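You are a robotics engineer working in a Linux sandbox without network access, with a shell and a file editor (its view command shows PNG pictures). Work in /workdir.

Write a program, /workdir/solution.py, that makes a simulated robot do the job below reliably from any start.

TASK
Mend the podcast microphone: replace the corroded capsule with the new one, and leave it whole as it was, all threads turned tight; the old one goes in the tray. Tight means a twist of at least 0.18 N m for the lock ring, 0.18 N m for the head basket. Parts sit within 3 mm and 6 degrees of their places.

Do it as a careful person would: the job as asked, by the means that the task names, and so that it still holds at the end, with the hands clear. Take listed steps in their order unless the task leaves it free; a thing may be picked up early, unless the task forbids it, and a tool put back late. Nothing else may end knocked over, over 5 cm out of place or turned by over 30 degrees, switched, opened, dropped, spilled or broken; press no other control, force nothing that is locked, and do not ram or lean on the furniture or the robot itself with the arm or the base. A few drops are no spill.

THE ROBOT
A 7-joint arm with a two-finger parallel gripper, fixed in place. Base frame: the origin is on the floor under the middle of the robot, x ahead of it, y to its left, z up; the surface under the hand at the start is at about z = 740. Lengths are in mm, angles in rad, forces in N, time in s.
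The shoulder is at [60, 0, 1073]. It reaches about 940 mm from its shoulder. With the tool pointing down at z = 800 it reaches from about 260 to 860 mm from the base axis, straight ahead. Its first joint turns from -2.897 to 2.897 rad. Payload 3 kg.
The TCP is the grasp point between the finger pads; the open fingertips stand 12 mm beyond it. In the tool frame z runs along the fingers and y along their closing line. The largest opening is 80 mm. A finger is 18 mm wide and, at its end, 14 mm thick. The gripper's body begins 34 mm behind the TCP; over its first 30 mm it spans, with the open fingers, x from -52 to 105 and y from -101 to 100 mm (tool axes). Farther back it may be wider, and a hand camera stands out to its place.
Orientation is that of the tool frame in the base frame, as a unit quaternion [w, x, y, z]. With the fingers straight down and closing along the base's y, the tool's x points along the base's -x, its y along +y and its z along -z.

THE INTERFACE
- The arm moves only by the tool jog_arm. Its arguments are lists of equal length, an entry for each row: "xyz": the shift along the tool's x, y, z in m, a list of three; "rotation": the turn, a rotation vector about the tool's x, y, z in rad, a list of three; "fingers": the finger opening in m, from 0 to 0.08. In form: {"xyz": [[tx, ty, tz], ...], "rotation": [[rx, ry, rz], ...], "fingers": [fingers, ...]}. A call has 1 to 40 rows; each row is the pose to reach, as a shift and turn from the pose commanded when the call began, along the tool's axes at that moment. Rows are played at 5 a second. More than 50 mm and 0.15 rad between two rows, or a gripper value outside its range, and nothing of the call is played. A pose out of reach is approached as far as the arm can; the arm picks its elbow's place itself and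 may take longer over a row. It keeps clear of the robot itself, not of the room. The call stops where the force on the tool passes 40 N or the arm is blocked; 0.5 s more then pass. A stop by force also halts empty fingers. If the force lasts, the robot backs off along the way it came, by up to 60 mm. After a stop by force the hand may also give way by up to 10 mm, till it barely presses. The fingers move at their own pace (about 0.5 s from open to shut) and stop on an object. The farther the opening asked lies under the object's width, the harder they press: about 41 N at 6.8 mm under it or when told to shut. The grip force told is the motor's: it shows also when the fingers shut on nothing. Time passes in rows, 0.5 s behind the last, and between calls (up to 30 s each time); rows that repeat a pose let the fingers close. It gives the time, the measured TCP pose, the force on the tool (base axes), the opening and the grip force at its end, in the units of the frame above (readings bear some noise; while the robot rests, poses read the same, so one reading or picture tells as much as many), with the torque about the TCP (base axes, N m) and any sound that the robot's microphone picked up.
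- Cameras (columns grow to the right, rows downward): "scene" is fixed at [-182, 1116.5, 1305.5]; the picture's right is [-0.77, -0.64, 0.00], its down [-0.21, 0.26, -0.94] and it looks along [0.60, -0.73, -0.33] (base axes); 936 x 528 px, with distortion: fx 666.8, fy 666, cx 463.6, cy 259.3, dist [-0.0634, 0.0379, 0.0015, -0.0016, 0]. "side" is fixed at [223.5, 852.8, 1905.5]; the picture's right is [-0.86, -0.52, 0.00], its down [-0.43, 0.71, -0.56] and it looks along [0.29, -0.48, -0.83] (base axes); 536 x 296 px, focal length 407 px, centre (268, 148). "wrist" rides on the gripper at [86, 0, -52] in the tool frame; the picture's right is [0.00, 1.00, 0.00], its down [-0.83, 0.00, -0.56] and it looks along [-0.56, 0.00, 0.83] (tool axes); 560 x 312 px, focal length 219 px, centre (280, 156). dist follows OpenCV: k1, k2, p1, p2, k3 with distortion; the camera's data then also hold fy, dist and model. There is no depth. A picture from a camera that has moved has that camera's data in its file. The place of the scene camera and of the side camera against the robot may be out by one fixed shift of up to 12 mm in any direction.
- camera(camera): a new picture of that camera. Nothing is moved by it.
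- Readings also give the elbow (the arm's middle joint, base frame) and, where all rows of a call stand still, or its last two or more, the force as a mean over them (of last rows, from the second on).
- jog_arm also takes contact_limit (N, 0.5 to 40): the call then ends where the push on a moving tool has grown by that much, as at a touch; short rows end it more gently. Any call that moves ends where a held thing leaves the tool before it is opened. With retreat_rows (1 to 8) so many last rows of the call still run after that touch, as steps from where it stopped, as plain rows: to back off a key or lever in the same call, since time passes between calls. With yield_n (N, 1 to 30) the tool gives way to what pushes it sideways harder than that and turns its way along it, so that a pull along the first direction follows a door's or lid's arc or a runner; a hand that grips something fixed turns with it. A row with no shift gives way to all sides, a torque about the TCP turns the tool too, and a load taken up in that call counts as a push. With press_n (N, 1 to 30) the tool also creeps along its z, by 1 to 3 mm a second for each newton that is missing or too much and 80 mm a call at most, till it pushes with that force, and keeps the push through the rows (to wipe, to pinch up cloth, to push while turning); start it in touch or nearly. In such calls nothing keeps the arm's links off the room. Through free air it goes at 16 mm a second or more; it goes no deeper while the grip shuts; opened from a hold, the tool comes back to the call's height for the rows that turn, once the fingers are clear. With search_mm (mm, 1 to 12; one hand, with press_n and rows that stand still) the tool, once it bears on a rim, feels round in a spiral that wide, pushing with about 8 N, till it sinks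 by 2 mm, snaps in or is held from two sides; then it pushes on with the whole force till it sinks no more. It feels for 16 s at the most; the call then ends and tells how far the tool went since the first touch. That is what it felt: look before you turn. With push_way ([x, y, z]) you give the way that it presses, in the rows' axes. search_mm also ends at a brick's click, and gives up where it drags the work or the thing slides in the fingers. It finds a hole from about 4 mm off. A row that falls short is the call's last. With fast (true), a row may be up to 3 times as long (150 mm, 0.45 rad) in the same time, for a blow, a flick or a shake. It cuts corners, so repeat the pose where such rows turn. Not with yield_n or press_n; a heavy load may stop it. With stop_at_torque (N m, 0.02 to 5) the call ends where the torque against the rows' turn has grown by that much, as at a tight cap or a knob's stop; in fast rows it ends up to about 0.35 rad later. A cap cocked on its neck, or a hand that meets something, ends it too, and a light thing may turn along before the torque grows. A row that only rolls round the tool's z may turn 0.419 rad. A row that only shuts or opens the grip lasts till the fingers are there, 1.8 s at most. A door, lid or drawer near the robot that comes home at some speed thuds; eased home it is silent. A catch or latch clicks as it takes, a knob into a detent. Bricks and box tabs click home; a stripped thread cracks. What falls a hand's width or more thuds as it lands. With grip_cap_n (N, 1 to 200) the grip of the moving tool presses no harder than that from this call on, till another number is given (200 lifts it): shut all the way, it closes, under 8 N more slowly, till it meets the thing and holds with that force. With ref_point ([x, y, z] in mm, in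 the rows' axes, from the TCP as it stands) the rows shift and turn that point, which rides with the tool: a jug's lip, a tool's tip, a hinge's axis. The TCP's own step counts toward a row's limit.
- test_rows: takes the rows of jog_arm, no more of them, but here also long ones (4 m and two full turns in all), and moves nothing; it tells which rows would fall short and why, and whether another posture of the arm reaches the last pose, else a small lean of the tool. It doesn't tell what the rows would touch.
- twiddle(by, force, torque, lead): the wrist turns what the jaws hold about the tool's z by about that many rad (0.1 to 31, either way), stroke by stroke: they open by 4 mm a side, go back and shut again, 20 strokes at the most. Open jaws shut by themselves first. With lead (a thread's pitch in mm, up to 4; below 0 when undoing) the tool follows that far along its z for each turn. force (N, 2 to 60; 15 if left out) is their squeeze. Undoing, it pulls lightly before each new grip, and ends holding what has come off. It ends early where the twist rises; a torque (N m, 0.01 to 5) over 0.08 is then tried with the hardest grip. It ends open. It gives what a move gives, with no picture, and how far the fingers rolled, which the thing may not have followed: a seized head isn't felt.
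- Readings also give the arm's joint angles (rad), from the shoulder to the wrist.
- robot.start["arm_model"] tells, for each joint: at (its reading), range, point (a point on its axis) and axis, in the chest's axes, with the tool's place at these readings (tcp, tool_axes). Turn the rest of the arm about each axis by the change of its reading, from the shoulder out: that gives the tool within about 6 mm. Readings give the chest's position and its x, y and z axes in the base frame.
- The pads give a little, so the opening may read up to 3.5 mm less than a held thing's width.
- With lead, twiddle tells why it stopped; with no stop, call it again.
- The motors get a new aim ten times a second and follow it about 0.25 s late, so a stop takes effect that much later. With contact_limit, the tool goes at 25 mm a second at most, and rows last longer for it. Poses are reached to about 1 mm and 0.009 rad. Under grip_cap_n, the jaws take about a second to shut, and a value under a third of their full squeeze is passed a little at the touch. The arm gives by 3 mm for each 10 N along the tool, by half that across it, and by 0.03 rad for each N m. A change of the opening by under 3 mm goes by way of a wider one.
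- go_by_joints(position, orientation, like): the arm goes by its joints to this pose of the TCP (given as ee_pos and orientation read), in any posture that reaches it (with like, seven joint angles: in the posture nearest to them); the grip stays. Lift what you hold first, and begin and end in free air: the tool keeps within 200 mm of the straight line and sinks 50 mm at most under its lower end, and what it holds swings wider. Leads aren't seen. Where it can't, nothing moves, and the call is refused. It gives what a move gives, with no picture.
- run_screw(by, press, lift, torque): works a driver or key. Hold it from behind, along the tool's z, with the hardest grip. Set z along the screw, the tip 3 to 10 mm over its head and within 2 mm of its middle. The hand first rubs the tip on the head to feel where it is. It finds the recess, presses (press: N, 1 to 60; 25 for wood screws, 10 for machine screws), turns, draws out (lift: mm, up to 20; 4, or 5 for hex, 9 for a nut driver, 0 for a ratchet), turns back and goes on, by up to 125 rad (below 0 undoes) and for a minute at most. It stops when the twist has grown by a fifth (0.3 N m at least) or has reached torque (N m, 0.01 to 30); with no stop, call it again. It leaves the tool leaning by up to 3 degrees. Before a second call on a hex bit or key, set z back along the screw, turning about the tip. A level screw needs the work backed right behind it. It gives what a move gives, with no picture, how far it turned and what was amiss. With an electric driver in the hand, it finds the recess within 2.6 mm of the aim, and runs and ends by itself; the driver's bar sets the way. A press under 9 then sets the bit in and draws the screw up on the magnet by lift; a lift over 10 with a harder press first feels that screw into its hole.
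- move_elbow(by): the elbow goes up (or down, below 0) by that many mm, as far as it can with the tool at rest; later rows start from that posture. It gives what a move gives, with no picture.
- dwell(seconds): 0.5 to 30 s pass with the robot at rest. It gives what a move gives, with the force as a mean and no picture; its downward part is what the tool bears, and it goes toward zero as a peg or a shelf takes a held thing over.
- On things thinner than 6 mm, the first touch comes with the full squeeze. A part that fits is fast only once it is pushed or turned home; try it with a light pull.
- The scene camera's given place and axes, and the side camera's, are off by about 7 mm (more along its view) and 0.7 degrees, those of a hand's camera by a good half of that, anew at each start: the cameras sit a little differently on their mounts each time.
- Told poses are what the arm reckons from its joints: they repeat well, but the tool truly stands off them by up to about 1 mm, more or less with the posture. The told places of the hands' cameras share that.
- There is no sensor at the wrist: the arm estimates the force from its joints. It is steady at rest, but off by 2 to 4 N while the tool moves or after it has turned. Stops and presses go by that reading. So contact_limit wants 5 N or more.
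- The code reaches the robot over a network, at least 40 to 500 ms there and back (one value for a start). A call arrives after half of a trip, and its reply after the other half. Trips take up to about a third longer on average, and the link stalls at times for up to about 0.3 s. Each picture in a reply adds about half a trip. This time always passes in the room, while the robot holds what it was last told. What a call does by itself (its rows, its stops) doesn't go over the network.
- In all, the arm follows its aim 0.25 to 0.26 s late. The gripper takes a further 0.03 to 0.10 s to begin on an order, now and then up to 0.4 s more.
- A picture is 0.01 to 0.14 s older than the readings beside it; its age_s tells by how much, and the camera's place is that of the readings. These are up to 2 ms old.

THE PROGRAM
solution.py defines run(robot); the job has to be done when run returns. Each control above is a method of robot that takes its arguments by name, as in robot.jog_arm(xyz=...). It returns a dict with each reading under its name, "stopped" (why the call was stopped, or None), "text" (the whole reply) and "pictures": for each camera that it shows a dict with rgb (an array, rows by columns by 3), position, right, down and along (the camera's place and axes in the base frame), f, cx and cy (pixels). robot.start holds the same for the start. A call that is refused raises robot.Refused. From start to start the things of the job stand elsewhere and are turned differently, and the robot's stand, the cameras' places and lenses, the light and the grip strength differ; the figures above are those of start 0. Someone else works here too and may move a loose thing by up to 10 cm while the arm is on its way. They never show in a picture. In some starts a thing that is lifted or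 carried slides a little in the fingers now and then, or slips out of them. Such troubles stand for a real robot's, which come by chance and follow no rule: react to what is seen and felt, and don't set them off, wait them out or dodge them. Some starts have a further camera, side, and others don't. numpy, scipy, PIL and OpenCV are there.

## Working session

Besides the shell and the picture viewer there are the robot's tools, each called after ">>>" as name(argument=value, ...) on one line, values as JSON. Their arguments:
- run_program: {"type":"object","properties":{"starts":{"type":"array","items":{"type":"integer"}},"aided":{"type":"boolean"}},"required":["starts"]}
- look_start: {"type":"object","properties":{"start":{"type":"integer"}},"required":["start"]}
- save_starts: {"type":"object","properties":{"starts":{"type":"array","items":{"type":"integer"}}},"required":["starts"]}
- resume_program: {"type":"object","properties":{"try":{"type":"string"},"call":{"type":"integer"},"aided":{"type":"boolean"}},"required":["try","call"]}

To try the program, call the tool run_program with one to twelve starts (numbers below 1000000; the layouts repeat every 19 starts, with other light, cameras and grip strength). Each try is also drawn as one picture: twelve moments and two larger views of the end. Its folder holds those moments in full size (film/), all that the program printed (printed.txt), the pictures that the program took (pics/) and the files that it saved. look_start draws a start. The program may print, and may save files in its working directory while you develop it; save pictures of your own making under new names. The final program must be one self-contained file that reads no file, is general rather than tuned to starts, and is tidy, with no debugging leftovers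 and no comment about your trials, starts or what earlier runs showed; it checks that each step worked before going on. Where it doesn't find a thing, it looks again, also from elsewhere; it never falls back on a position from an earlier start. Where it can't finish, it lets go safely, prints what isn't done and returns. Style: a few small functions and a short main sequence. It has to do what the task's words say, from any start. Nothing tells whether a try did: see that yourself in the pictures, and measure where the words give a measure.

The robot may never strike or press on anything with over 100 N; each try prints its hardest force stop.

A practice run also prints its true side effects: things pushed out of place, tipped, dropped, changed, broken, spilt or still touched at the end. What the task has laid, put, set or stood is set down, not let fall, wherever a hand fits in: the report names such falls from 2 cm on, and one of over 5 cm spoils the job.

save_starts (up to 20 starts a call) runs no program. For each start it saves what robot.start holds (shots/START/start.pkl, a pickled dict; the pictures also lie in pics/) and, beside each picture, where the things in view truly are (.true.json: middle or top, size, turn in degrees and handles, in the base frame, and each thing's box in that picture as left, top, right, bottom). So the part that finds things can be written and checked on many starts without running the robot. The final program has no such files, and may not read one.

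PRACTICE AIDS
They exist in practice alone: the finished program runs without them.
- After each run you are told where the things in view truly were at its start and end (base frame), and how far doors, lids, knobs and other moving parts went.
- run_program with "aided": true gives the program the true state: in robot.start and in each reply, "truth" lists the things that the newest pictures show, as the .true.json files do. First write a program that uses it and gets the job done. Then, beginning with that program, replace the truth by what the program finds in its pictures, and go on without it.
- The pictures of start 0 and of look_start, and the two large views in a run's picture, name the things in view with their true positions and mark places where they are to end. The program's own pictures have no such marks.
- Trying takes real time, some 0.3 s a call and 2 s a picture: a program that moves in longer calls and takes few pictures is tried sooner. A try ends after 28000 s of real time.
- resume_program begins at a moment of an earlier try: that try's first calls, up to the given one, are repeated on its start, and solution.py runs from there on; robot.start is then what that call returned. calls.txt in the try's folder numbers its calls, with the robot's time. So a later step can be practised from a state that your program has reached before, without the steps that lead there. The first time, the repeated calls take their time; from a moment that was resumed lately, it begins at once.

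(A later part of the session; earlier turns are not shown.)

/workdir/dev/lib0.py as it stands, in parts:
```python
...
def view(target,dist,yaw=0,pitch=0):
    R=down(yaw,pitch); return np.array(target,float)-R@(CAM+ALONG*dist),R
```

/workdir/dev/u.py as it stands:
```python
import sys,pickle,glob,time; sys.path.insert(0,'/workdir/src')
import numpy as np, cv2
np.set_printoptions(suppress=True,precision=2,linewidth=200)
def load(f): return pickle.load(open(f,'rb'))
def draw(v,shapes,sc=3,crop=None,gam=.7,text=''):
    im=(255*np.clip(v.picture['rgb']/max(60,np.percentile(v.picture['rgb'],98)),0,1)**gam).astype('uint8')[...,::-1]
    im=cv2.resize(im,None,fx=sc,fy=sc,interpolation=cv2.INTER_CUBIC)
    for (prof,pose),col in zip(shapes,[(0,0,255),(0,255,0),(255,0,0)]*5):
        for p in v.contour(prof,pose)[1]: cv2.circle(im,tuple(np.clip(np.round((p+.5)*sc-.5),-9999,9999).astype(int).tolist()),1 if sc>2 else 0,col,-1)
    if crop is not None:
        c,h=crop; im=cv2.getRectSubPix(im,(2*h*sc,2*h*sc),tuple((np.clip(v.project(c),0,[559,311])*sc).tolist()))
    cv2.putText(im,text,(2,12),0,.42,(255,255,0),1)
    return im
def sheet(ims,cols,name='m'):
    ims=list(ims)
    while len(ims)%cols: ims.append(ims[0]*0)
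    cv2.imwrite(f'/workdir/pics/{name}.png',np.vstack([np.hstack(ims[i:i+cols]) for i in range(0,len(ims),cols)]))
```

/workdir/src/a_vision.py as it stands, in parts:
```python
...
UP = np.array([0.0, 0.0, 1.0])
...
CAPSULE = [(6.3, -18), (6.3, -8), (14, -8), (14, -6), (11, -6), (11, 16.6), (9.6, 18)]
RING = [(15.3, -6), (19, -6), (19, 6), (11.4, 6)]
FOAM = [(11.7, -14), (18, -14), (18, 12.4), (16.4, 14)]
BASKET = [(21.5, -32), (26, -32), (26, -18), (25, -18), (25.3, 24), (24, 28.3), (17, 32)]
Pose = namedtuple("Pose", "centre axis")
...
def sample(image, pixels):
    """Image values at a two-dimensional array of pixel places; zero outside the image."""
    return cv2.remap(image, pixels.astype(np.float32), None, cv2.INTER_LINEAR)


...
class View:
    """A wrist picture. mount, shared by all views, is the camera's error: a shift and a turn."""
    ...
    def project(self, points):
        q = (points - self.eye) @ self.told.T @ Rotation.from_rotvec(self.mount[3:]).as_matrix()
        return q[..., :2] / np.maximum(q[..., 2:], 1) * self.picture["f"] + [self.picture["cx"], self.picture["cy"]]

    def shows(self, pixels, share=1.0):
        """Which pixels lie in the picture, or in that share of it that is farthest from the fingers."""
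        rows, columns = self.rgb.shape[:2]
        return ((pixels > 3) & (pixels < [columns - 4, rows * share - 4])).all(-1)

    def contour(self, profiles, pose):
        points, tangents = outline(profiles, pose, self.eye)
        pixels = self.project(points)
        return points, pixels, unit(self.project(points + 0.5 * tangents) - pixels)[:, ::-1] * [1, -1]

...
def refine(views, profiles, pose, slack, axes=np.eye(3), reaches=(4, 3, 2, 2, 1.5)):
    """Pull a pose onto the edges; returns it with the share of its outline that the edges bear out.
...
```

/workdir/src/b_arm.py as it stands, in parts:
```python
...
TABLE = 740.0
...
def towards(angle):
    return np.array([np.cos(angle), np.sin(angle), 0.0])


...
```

View /workdir/pics/m.png

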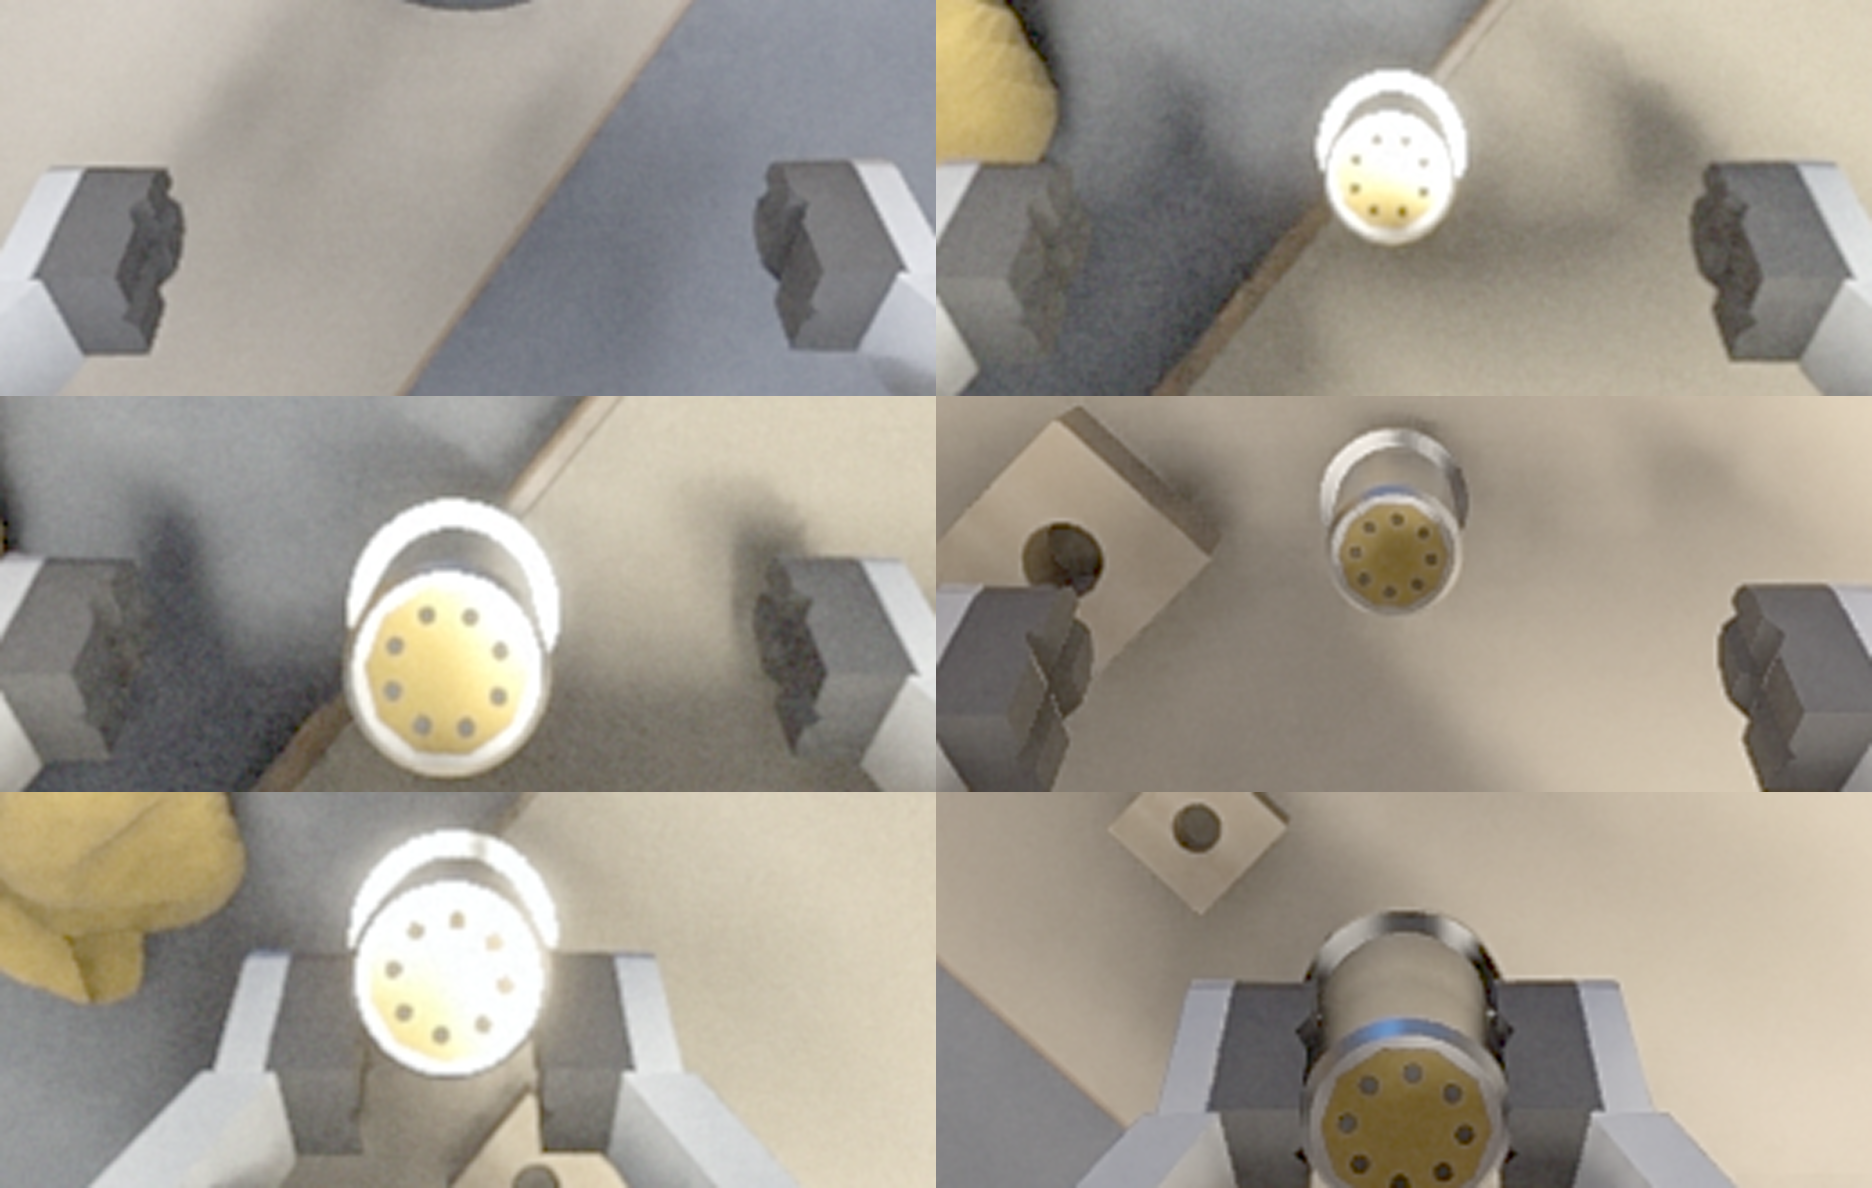

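```bash
cd /workdir/src; cat > c_chart.py <<'E'


# ---------------------------------------------------------------- the bench from above

CELL = 2.5


def distance_to(mask):
    return CELL * cv2.distanceTransform(np.uint8(~mask), cv2.DIST_L2, 5)


def largest_patch(mask):
    """The cells of the largest piece of a mask, as (column, row), and the rectangle round them."""
    mask = cv2.morphologyEx(np.uint8(mask), cv2.MORPH_OPEN, np.ones((5, 5)))
    contours = cv2.findContours(mask, cv2.RETR_EXTERNAL, cv2.CHAIN_APPROX_SIMPLE)[0]
    filled = np.zeros_like(mask)
    if contours:
        corners = cv2.boxPoints(cv2.minAreaRect(max(contours, key=cv2.contourArea)))
        cv2.fillConvexPoly(filled, np.int32(np.round(corners)), 1)
    return filled > 0


class Chart:
    """Where the board lies on the table and where either is bare, from views round the microphone."""

    def __init__(self, views, foot):
        steps = np.arange(-640, 640, CELL)
        self.points = foot + np.dstack(np.meshgrid(steps, steps, [0.0]))
        pixels = [view.project(self.points) for view in views]
        seen = np.array([v.shows(p, FREE_SHARE) for v, p in zip(views, pixels)])
        tints = np.array([sample(v.tint, p) for v, p in zip(views, pixels)])
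        smooth = np.array([sample(v.grain, p)[..., 2] < 0.5 for v, p in zip(views, pixels)])

        def like(region):
            usual = np.median(tints[seen & smooth & region], axis=0)
            votes = seen & smooth & (abs(tints - usual) < [0.1, 0.13, 0.9]).all(-1)
            return cv2.medianBlur(np.uint8(2 * votes.sum(0) > seen.sum(0)), 3) > 0, usual

        board, self.board_tint = like(abs(self.away(foot) - 85) < 10)
        self.beyond = distance_to(largest_patch(board))
        table, _ = like((self.beyond > 15) & (self.beyond < 60))
        self.bare = np.where(self.beyond > 0, table, board)
        self.floor = np.where(self.beyond > 10, TABLE, foot[2])

    def away(self, point):
        return np.linalg.norm((self.points - point)[..., :2], axis=-1)

    def cells(self, points):
        index = np.clip(np.round((points - self.points[0, 0]) / CELL).astype(int), 0, len(self.points) - 1)
        return index[..., 1], index[..., 0]
FREE_SHARE=0.7
E
cat > ../dev/t5.py <<'E'
from u import *
for f in 'a_vision b_arm c_chart'.split(): exec(open(f'../src/{f}.py').read())
M=load('mounts.pkl'); ims=[]
for d in sorted(glob.glob('../runs/015_*')):
    mount=M[d.split('/')[-1]]; rs=[load(f) for f in sorted(glob.glob(d+'/p*_s*.pkl'))]
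    tr=np.r_[rs[0]['T']['head basket']['centre'][:2],754.]
    vs=[View(r['pictures']['wrist'],mount) for r in rs]; t=time.time()
    c=Chart(vs,tr); print(d,c.board_tint,time.time()-t,(c.beyond==0).sum()*CELL**2)
    im=np.zeros((512,512,3),'uint8'); im[c.bare]=(160,100,60); im[c.bare&(c.beyond==0)]=(170,210,230); im[~c.bare&(c.floor>745)]=(0,0,120)
    n=sum(v.shows(v.project(c.points),.7).astype(int) for v in vs); im[n==0]=60; im[n==1]=im[n==1]*.7
    i,j=c.cells(np.array(rs[-1]['T']['new capsule']['centre'])); cv2.circle(im,(int(j),int(i)),12,(0,255,0),1)
    ims.append(im)
sheet(ims,4)
E
cd ../dev; python3 t5.py
```

```text
../runs/015_start13 [0.14 0.19 5.21] 2.8817315101623535 204125.0
../runs/015_start14 [0.11 0.17 5.11] 0.7612049579620361 208981.25
../runs/015_start16 [0.19 0.27 5.1 ] 4.496596097946167 202837.5
../runs/015_start17 [0.09 0.22 5.35] 3.034339427947998 204812.5
../runs/015_start21 [0.14 0.26 5.2 ] 2.847994804382324 204106.25
../runs/015_start24 [0.08 0.13 5.32] 0.9552502632141113 207350.0
../runs/015_start3 [0.14 0.23 5.08] 5.009251832962036 204812.5
../runs/015_start8 [0.07 0.1  5.06] 0.828223705291748 206625.0
```

View /workdir/pics/m.png

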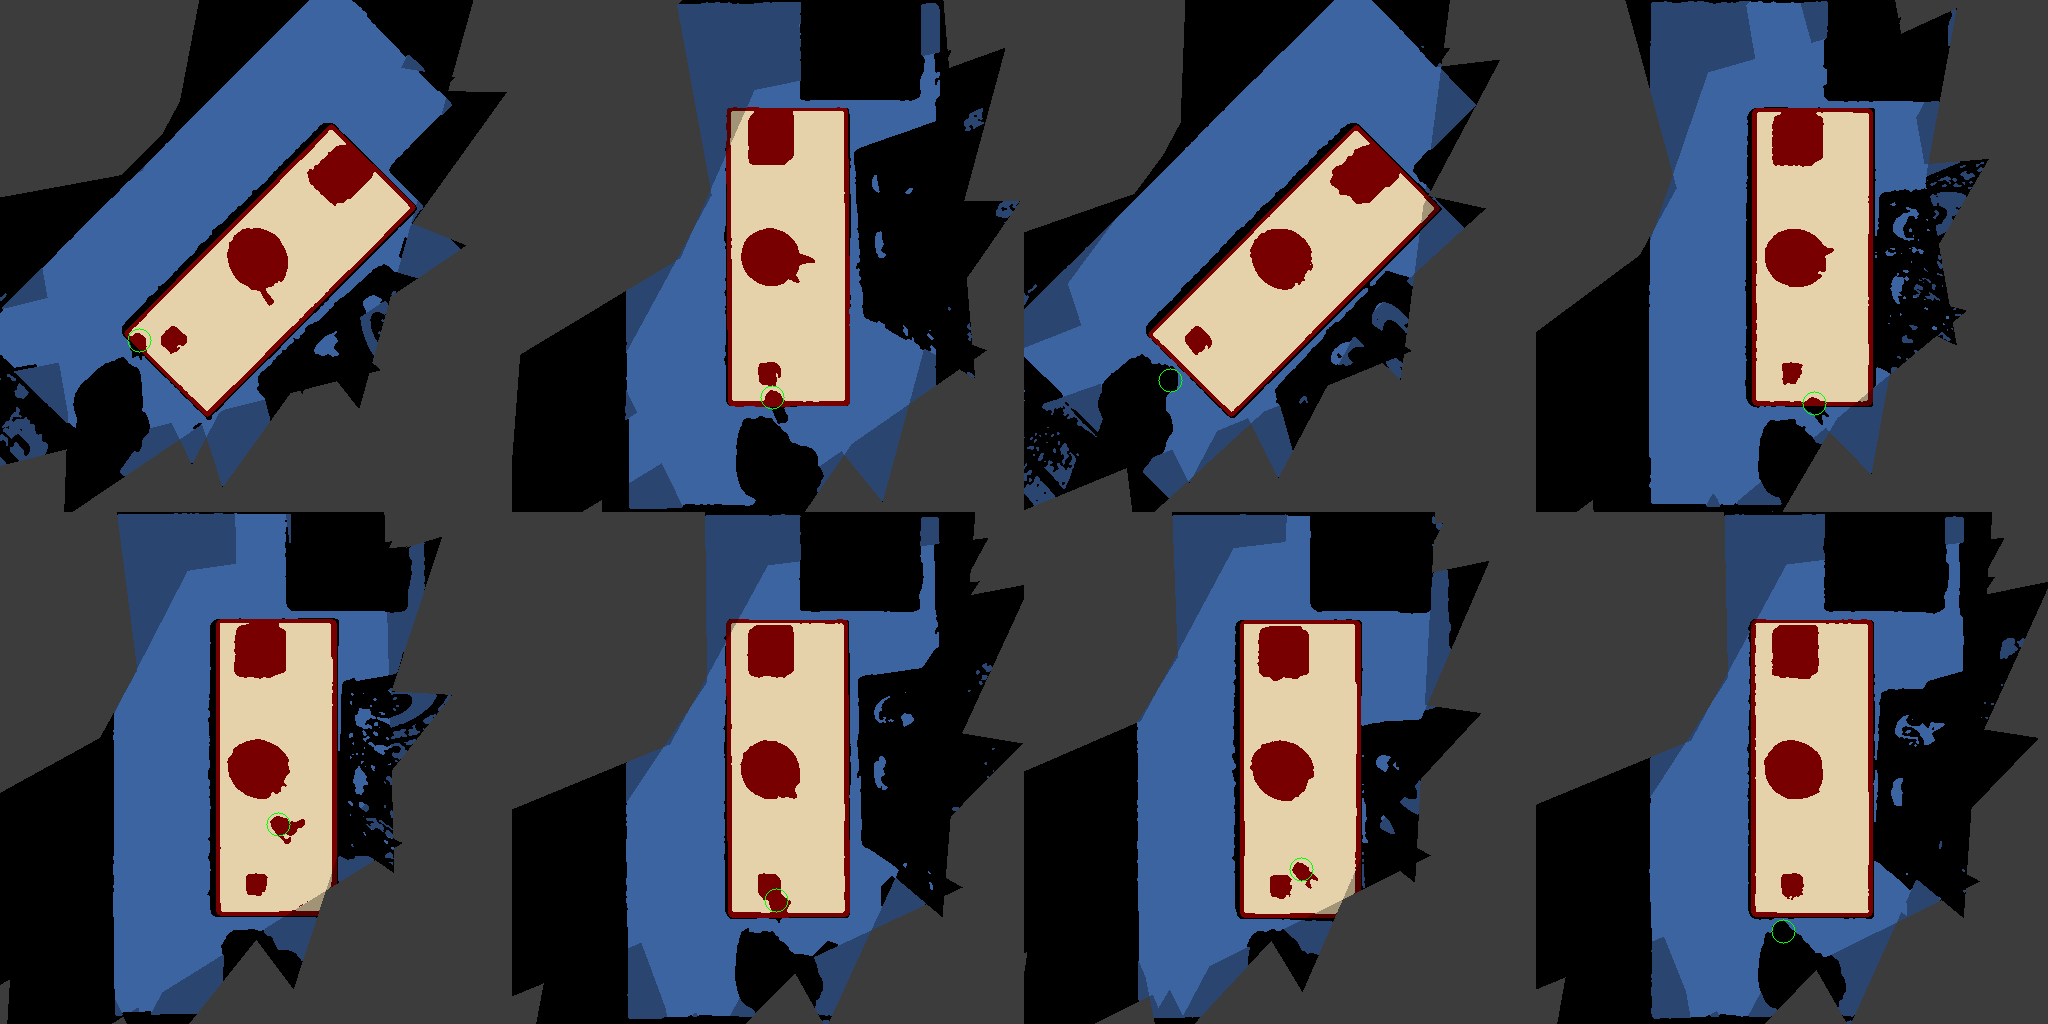

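```bash
cd /workdir/dev; cat > t6.py <<'E'
from u import *
for f in 'a_vision b_arm c_chart'.split(): exec(open(f'../src/{f}.py').read())
from collections import defaultdict
M=load('mounts.pkl'); S=defaultdict(list)
PR={'new capsule':CAPSULE,'corroded capsule':CAPSULE,'lock ring':RING,'foam insert':FOAM,'head basket':BASKET}
who={8:'head basket',9:'head basket',10:'head basket',11:'head basket',13:'foam insert',14:'foam insert',15:'foam insert',17:'lock ring',18:'lock ring',19:'lock ring',21:'corroded capsule',22:'corroded capsule',23:'corroded capsule',24:'new capsule',25:'new capsule',27:'new capsule',28:'new capsule',30:'lock ring',32:'lock ring',33:'lock ring',35:'foam insert',37:'foam insert',38:'foam insert',40:'head basket',42:'head basket',43:'head basket'}
for s in (4,7,9,12,1,10,11):
    d=f'009_start{s}'; mount=M[d]
    r=load(f'../runs/{d}/p001_survey.pkl'); v=View(r['pictures']['wrist'],mount); m=np.r_[r['T']['head basket']['centre'][:2],754]
    bt=np.median(sample(v.tint,v.project(m+np.array([[towards(a)*90 for a in range(40)]])))[0],0)
    for n,name in who.items():
        if s in (1,10,11) and n>13: continue
        f=glob.glob(f'../runs/{d}/p{n:03d}*')[0]; r=load(f); v=View(r['pictures']['wrist'],mount); c=np.array(r['T'][name]['centre']); P=[np.array(PR[name],float)]
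        held=r['last']['finger_force']>3
        p,sup=refine([v],P,Pose(c,UP),[4,4,4,.01,.2,.01] if held else [4,4,0,0,0,0])
        pts=v.contour(P,p)[0]; t=np.median(sample(v.tint,v.project(p.centre+.85*(pts-p.centre))[None])[0],0)-bt
        S[n,name,f.split('_')[-1]].append(np.r_[p.centre-c,np.degrees(p.axis[0]),sup,t])
        if n in (8,23):
            c=np.array(r['T']['tray']['top']); t=np.median(sample(v.tint,v.project(c+np.array([[towards(a)*35 for a in range(40)]])))[0],0)-bt; S[n,'tray',''].append(np.r_[0,0,0,0,0,t])
for k,v in S.items(): v=np.array(v); print(str(k).ljust(40),' '.join('%5.2f..%5.2f |'%x for x in zip(v.min(0),v.max(0))))
E
python3 t6.py
```

```text
Traceback (most recent call last):
  File "/workdir/dev/t6.py", line 13, in <module>
    f=glob.glob(f'../runs/{d}/p{n:03d}*')[0]; r=load(f); v=View(r['pictures']['wrist'],mount); c=np.array(r['T'][name]['centre']); P=[np.array(PR[name],float)]
      ~~~~~~~~~~~~~~~~~~~~~~~~~~~~~~~~~~~^^^
IndexError: list index out of range
```

```bash
cd /workdir/dev; sed -i 's/and n>13: continue/and n>9: continue/' t6.py; python3 t6.py
```

```text
(8, 'head basket', 'far.pkl')            -0.70.. 0.37 | -1.26.. 0.49 |  0.00.. 0.00 |  0.00.. 0.00 |  0.49.. 0.56 | -0.07..-0.06 | -0.16..-0.14 | -1.29..-0.96 |
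(8, 'tray', '')                           0.00.. 0.00 |  0.00.. 0.00 |  0.00.. 0.00 |  0.00.. 0.00 |  0.00.. 0.00 | -0.10.. 0.07 | -0.21..-0.05 | -5.42..-4.35 |
(9, 'head basket', 'near.pkl')           -0.62.. 0.68 | -1.38.. 0.52 |  0.00.. 0.00 |  0.00.. 0.00 |  0.49.. 0.56 | -0.07..-0.05 | -0.16..-0.14 | -1.39..-0.96 |
(10, 'head basket', 'lifted.pkl')        -0.36.. 0.52 | -1.02.. 0.77 | -0.26.. 0.82 | -0.31.. 0.70 |  0.53.. 0.58 | -0.10..-0.07 | -0.22..-0.22 | -1.40..-1.11 |
(11, 'head basket', 'park.pkl')          -0.03.. 0.43 | -0.81.. 0.94 |  0.45.. 0.89 | -0.01.. 0.98 |  0.47.. 0.53 | -0.04..-0.03 | -0.12..-0.10 | -1.36..-1.10 |
(13, 'foam insert', 'near.pkl')           0.38.. 0.91 | -0.56.. 0.30 |  0.00.. 0.00 |  0.00.. 0.00 |  0.62.. 0.67 |  0.14.. 0.15 |  1.24.. 1.33 | -1.28..-0.91 |
(14, 'foam insert', 'lifted.pkl')        -0.79.. 0.07 | -0.48.. 0.12 |  0.49.. 0.95 | -0.00.. 0.54 |  0.62.. 0.71 |  0.15.. 0.18 |  1.32.. 1.36 | -1.59..-1.21 |
(15, 'foam insert', 'park.pkl')          -0.81..-0.05 | -0.55.. 0.34 |  0.48.. 0.85 | -0.30.. 0.47 |  0.60.. 0.69 |  0.17.. 0.19 |  1.34.. 1.41 | -1.65..-1.44 |
(17, 'lock ring', 'near.pkl')             0.05.. 0.40 | -0.70.. 0.05 |  0.00.. 0.00 |  0.00.. 0.00 |  0.55.. 0.58 |  0.27.. 0.34 |  0.82.. 0.87 | -2.03..-1.90 |
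(18, 'lock ring', 'lifted.pkl')          -0.17.. 0.89 | -0.19.. 1.16 |  0.27.. 1.54 | -0.64..-0.12 |  0.76.. 0.79 |  0.19.. 0.21 |  0.79.. 0.85 | -1.03..-0.88 |
(19, 'lock ring', 'park.pkl')            -1.27..-0.16 | -0.96.. 0.36 | -0.17.. 0.93 | -0.30.. 0.49 |  0.66.. 0.75 |  0.21.. 0.27 |  0.94.. 0.99 | -1.60..-1.22 |
(21, 'corroded capsule', 'near.pkl')     -0.32.. 0.16 | -0.35.. 0.23 |  0.00.. 0.00 |  0.00.. 0.00 |  0.60.. 0.69 |  0.49.. 0.53 |  0.40.. 0.48 | -2.17..-1.93 |
(22, 'corroded capsule', 'lifted.pkl')   -0.33.. 0.19 | -0.49.. 0.28 | -0.12.. 1.37 | -5.27.. 0.67 |  0.46.. 0.54 |  0.58.. 0.61 |  0.35.. 0.43 | -2.61..-2.43 |
(23, 'corroded capsule', 'park.pkl')     -0.59.. 0.83 | -0.93.. 0.24 |  0.28.. 0.46 | -0.35.. 0.44 |  0.43.. 0.60 |  0.78.. 0.82 |  0.07.. 0.48 | -3.25..-2.48 |
(23, 'tray', '')                          0.00.. 0.00 |  0.00.. 0.00 |  0.00.. 0.00 |  0.00.. 0.00 |  0.00.. 0.00 |  1.10.. 1.15 | -0.13..-0.09 | -2.62..-1.99 |
(24, 'new capsule', 'far.pkl')           -0.20.. 0.41 | -0.78.. 0.64 |  0.00.. 0.00 |  0.00.. 0.00 |  0.65.. 0.69 | -0.01.. 0.01 | -0.03..-0.00 | -1.61..-1.25 |
(25, 'new capsule', 'near.pkl')          -0.26.. 0.45 | -0.57.. 0.26 |  0.00.. 0.00 |  0.00.. 0.00 |  0.63.. 0.76 | -0.02.. 0.01 | -0.01.. 0.01 | -1.65..-1.33 |
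(27, 'new capsule', 'over.pkl')          -0.72..-0.15 | -0.64.. 0.11 |  0.52.. 1.23 | -5.24.. 1.21 |  0.53.. 0.62 | -0.01.. 0.02 | -0.01.. 0.03 | -1.62..-1.38 |
(28, 'new capsule', 'done.pkl')           0.10.. 0.75 | -0.29.. 0.18 |  0.00.. 0.00 |  0.00.. 0.00 |  0.70.. 0.74 | -0.01.. 0.01 | -0.01.. 0.00 | -1.54..-1.28 |
(30, 'lock ring', 'near.pkl')            -0.20.. 1.06 | -0.96.. 0.29 |  0.00.. 0.00 |  0.00.. 0.00 |  0.72.. 0.81 |  0.21.. 0.23 |  1.00.. 1.08 | -1.93..-1.32 |
(32, 'lock ring', 'over.pkl')            -0.26.. 0.18 | -0.84.. 0.95 |  0.36.. 0.95 | -0.14.. 0.57 |  0.70.. 0.72 |  0.21.. 0.23 |  0.94.. 0.99 | -1.47..-1.28 |
(33, 'lock ring', 'done.pkl')            -0.44.. 0.00 | -0.66.. 0.76 |  0.00.. 0.00 |  0.00.. 0.00 |  0.50.. 0.67 |  0.10.. 0.19 |  0.76.. 0.82 | -1.82..-1.15 |
(35, 'foam insert', 'near.pkl')           0.06.. 0.56 | -0.31.. 0.64 |  0.00.. 0.00 |  0.00.. 0.00 |  0.65.. 0.72 |  0.14.. 0.15 |  1.20.. 1.31 | -1.32..-0.96 |
(37, 'foam insert', 'over.pkl')          -0.50.. 0.13 | -0.54.. 0.88 |  0.09.. 0.99 | -0.28.. 0.51 |  0.50.. 0.70 |  0.17.. 0.17 |  1.30.. 1.36 | -1.63..-1.26 |
(38, 'foam insert', 'done.pkl')          -0.06.. 0.84 | -0.62.. 0.83 |  0.00.. 0.00 |  0.00.. 0.00 |  0.67.. 0.69 |  0.14.. 0.15 |  1.25.. 1.31 | -1.33..-0.91 |
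(40, 'head basket', 'near.pkl')          -0.32.. 0.57 | -0.53.. 0.01 |  0.00.. 0.00 |  0.00.. 0.00 |  0.46.. 0.53 | -0.06..-0.04 | -0.14..-0.12 | -1.36..-1.14 |
(42, 'head basket', 'over.pkl')          -0.28.. 0.33 |  0.02.. 0.39 | -0.07.. 0.80 | -0.26.. 0.02 |  0.52.. 0.55 | -0.07..-0.04 | -0.16..-0.13 | -1.49..-1.13 |
(43, 'head basket', 'done.pkl')          -0.22.. 0.77 | -0.55.. 0.37 |  0.00.. 0.00 |  0.00.. 0.00 |  0.50.. 0.55 | -0.07..-0.05 | -0.17..-0.13 | -1.31..-1.02 |
```

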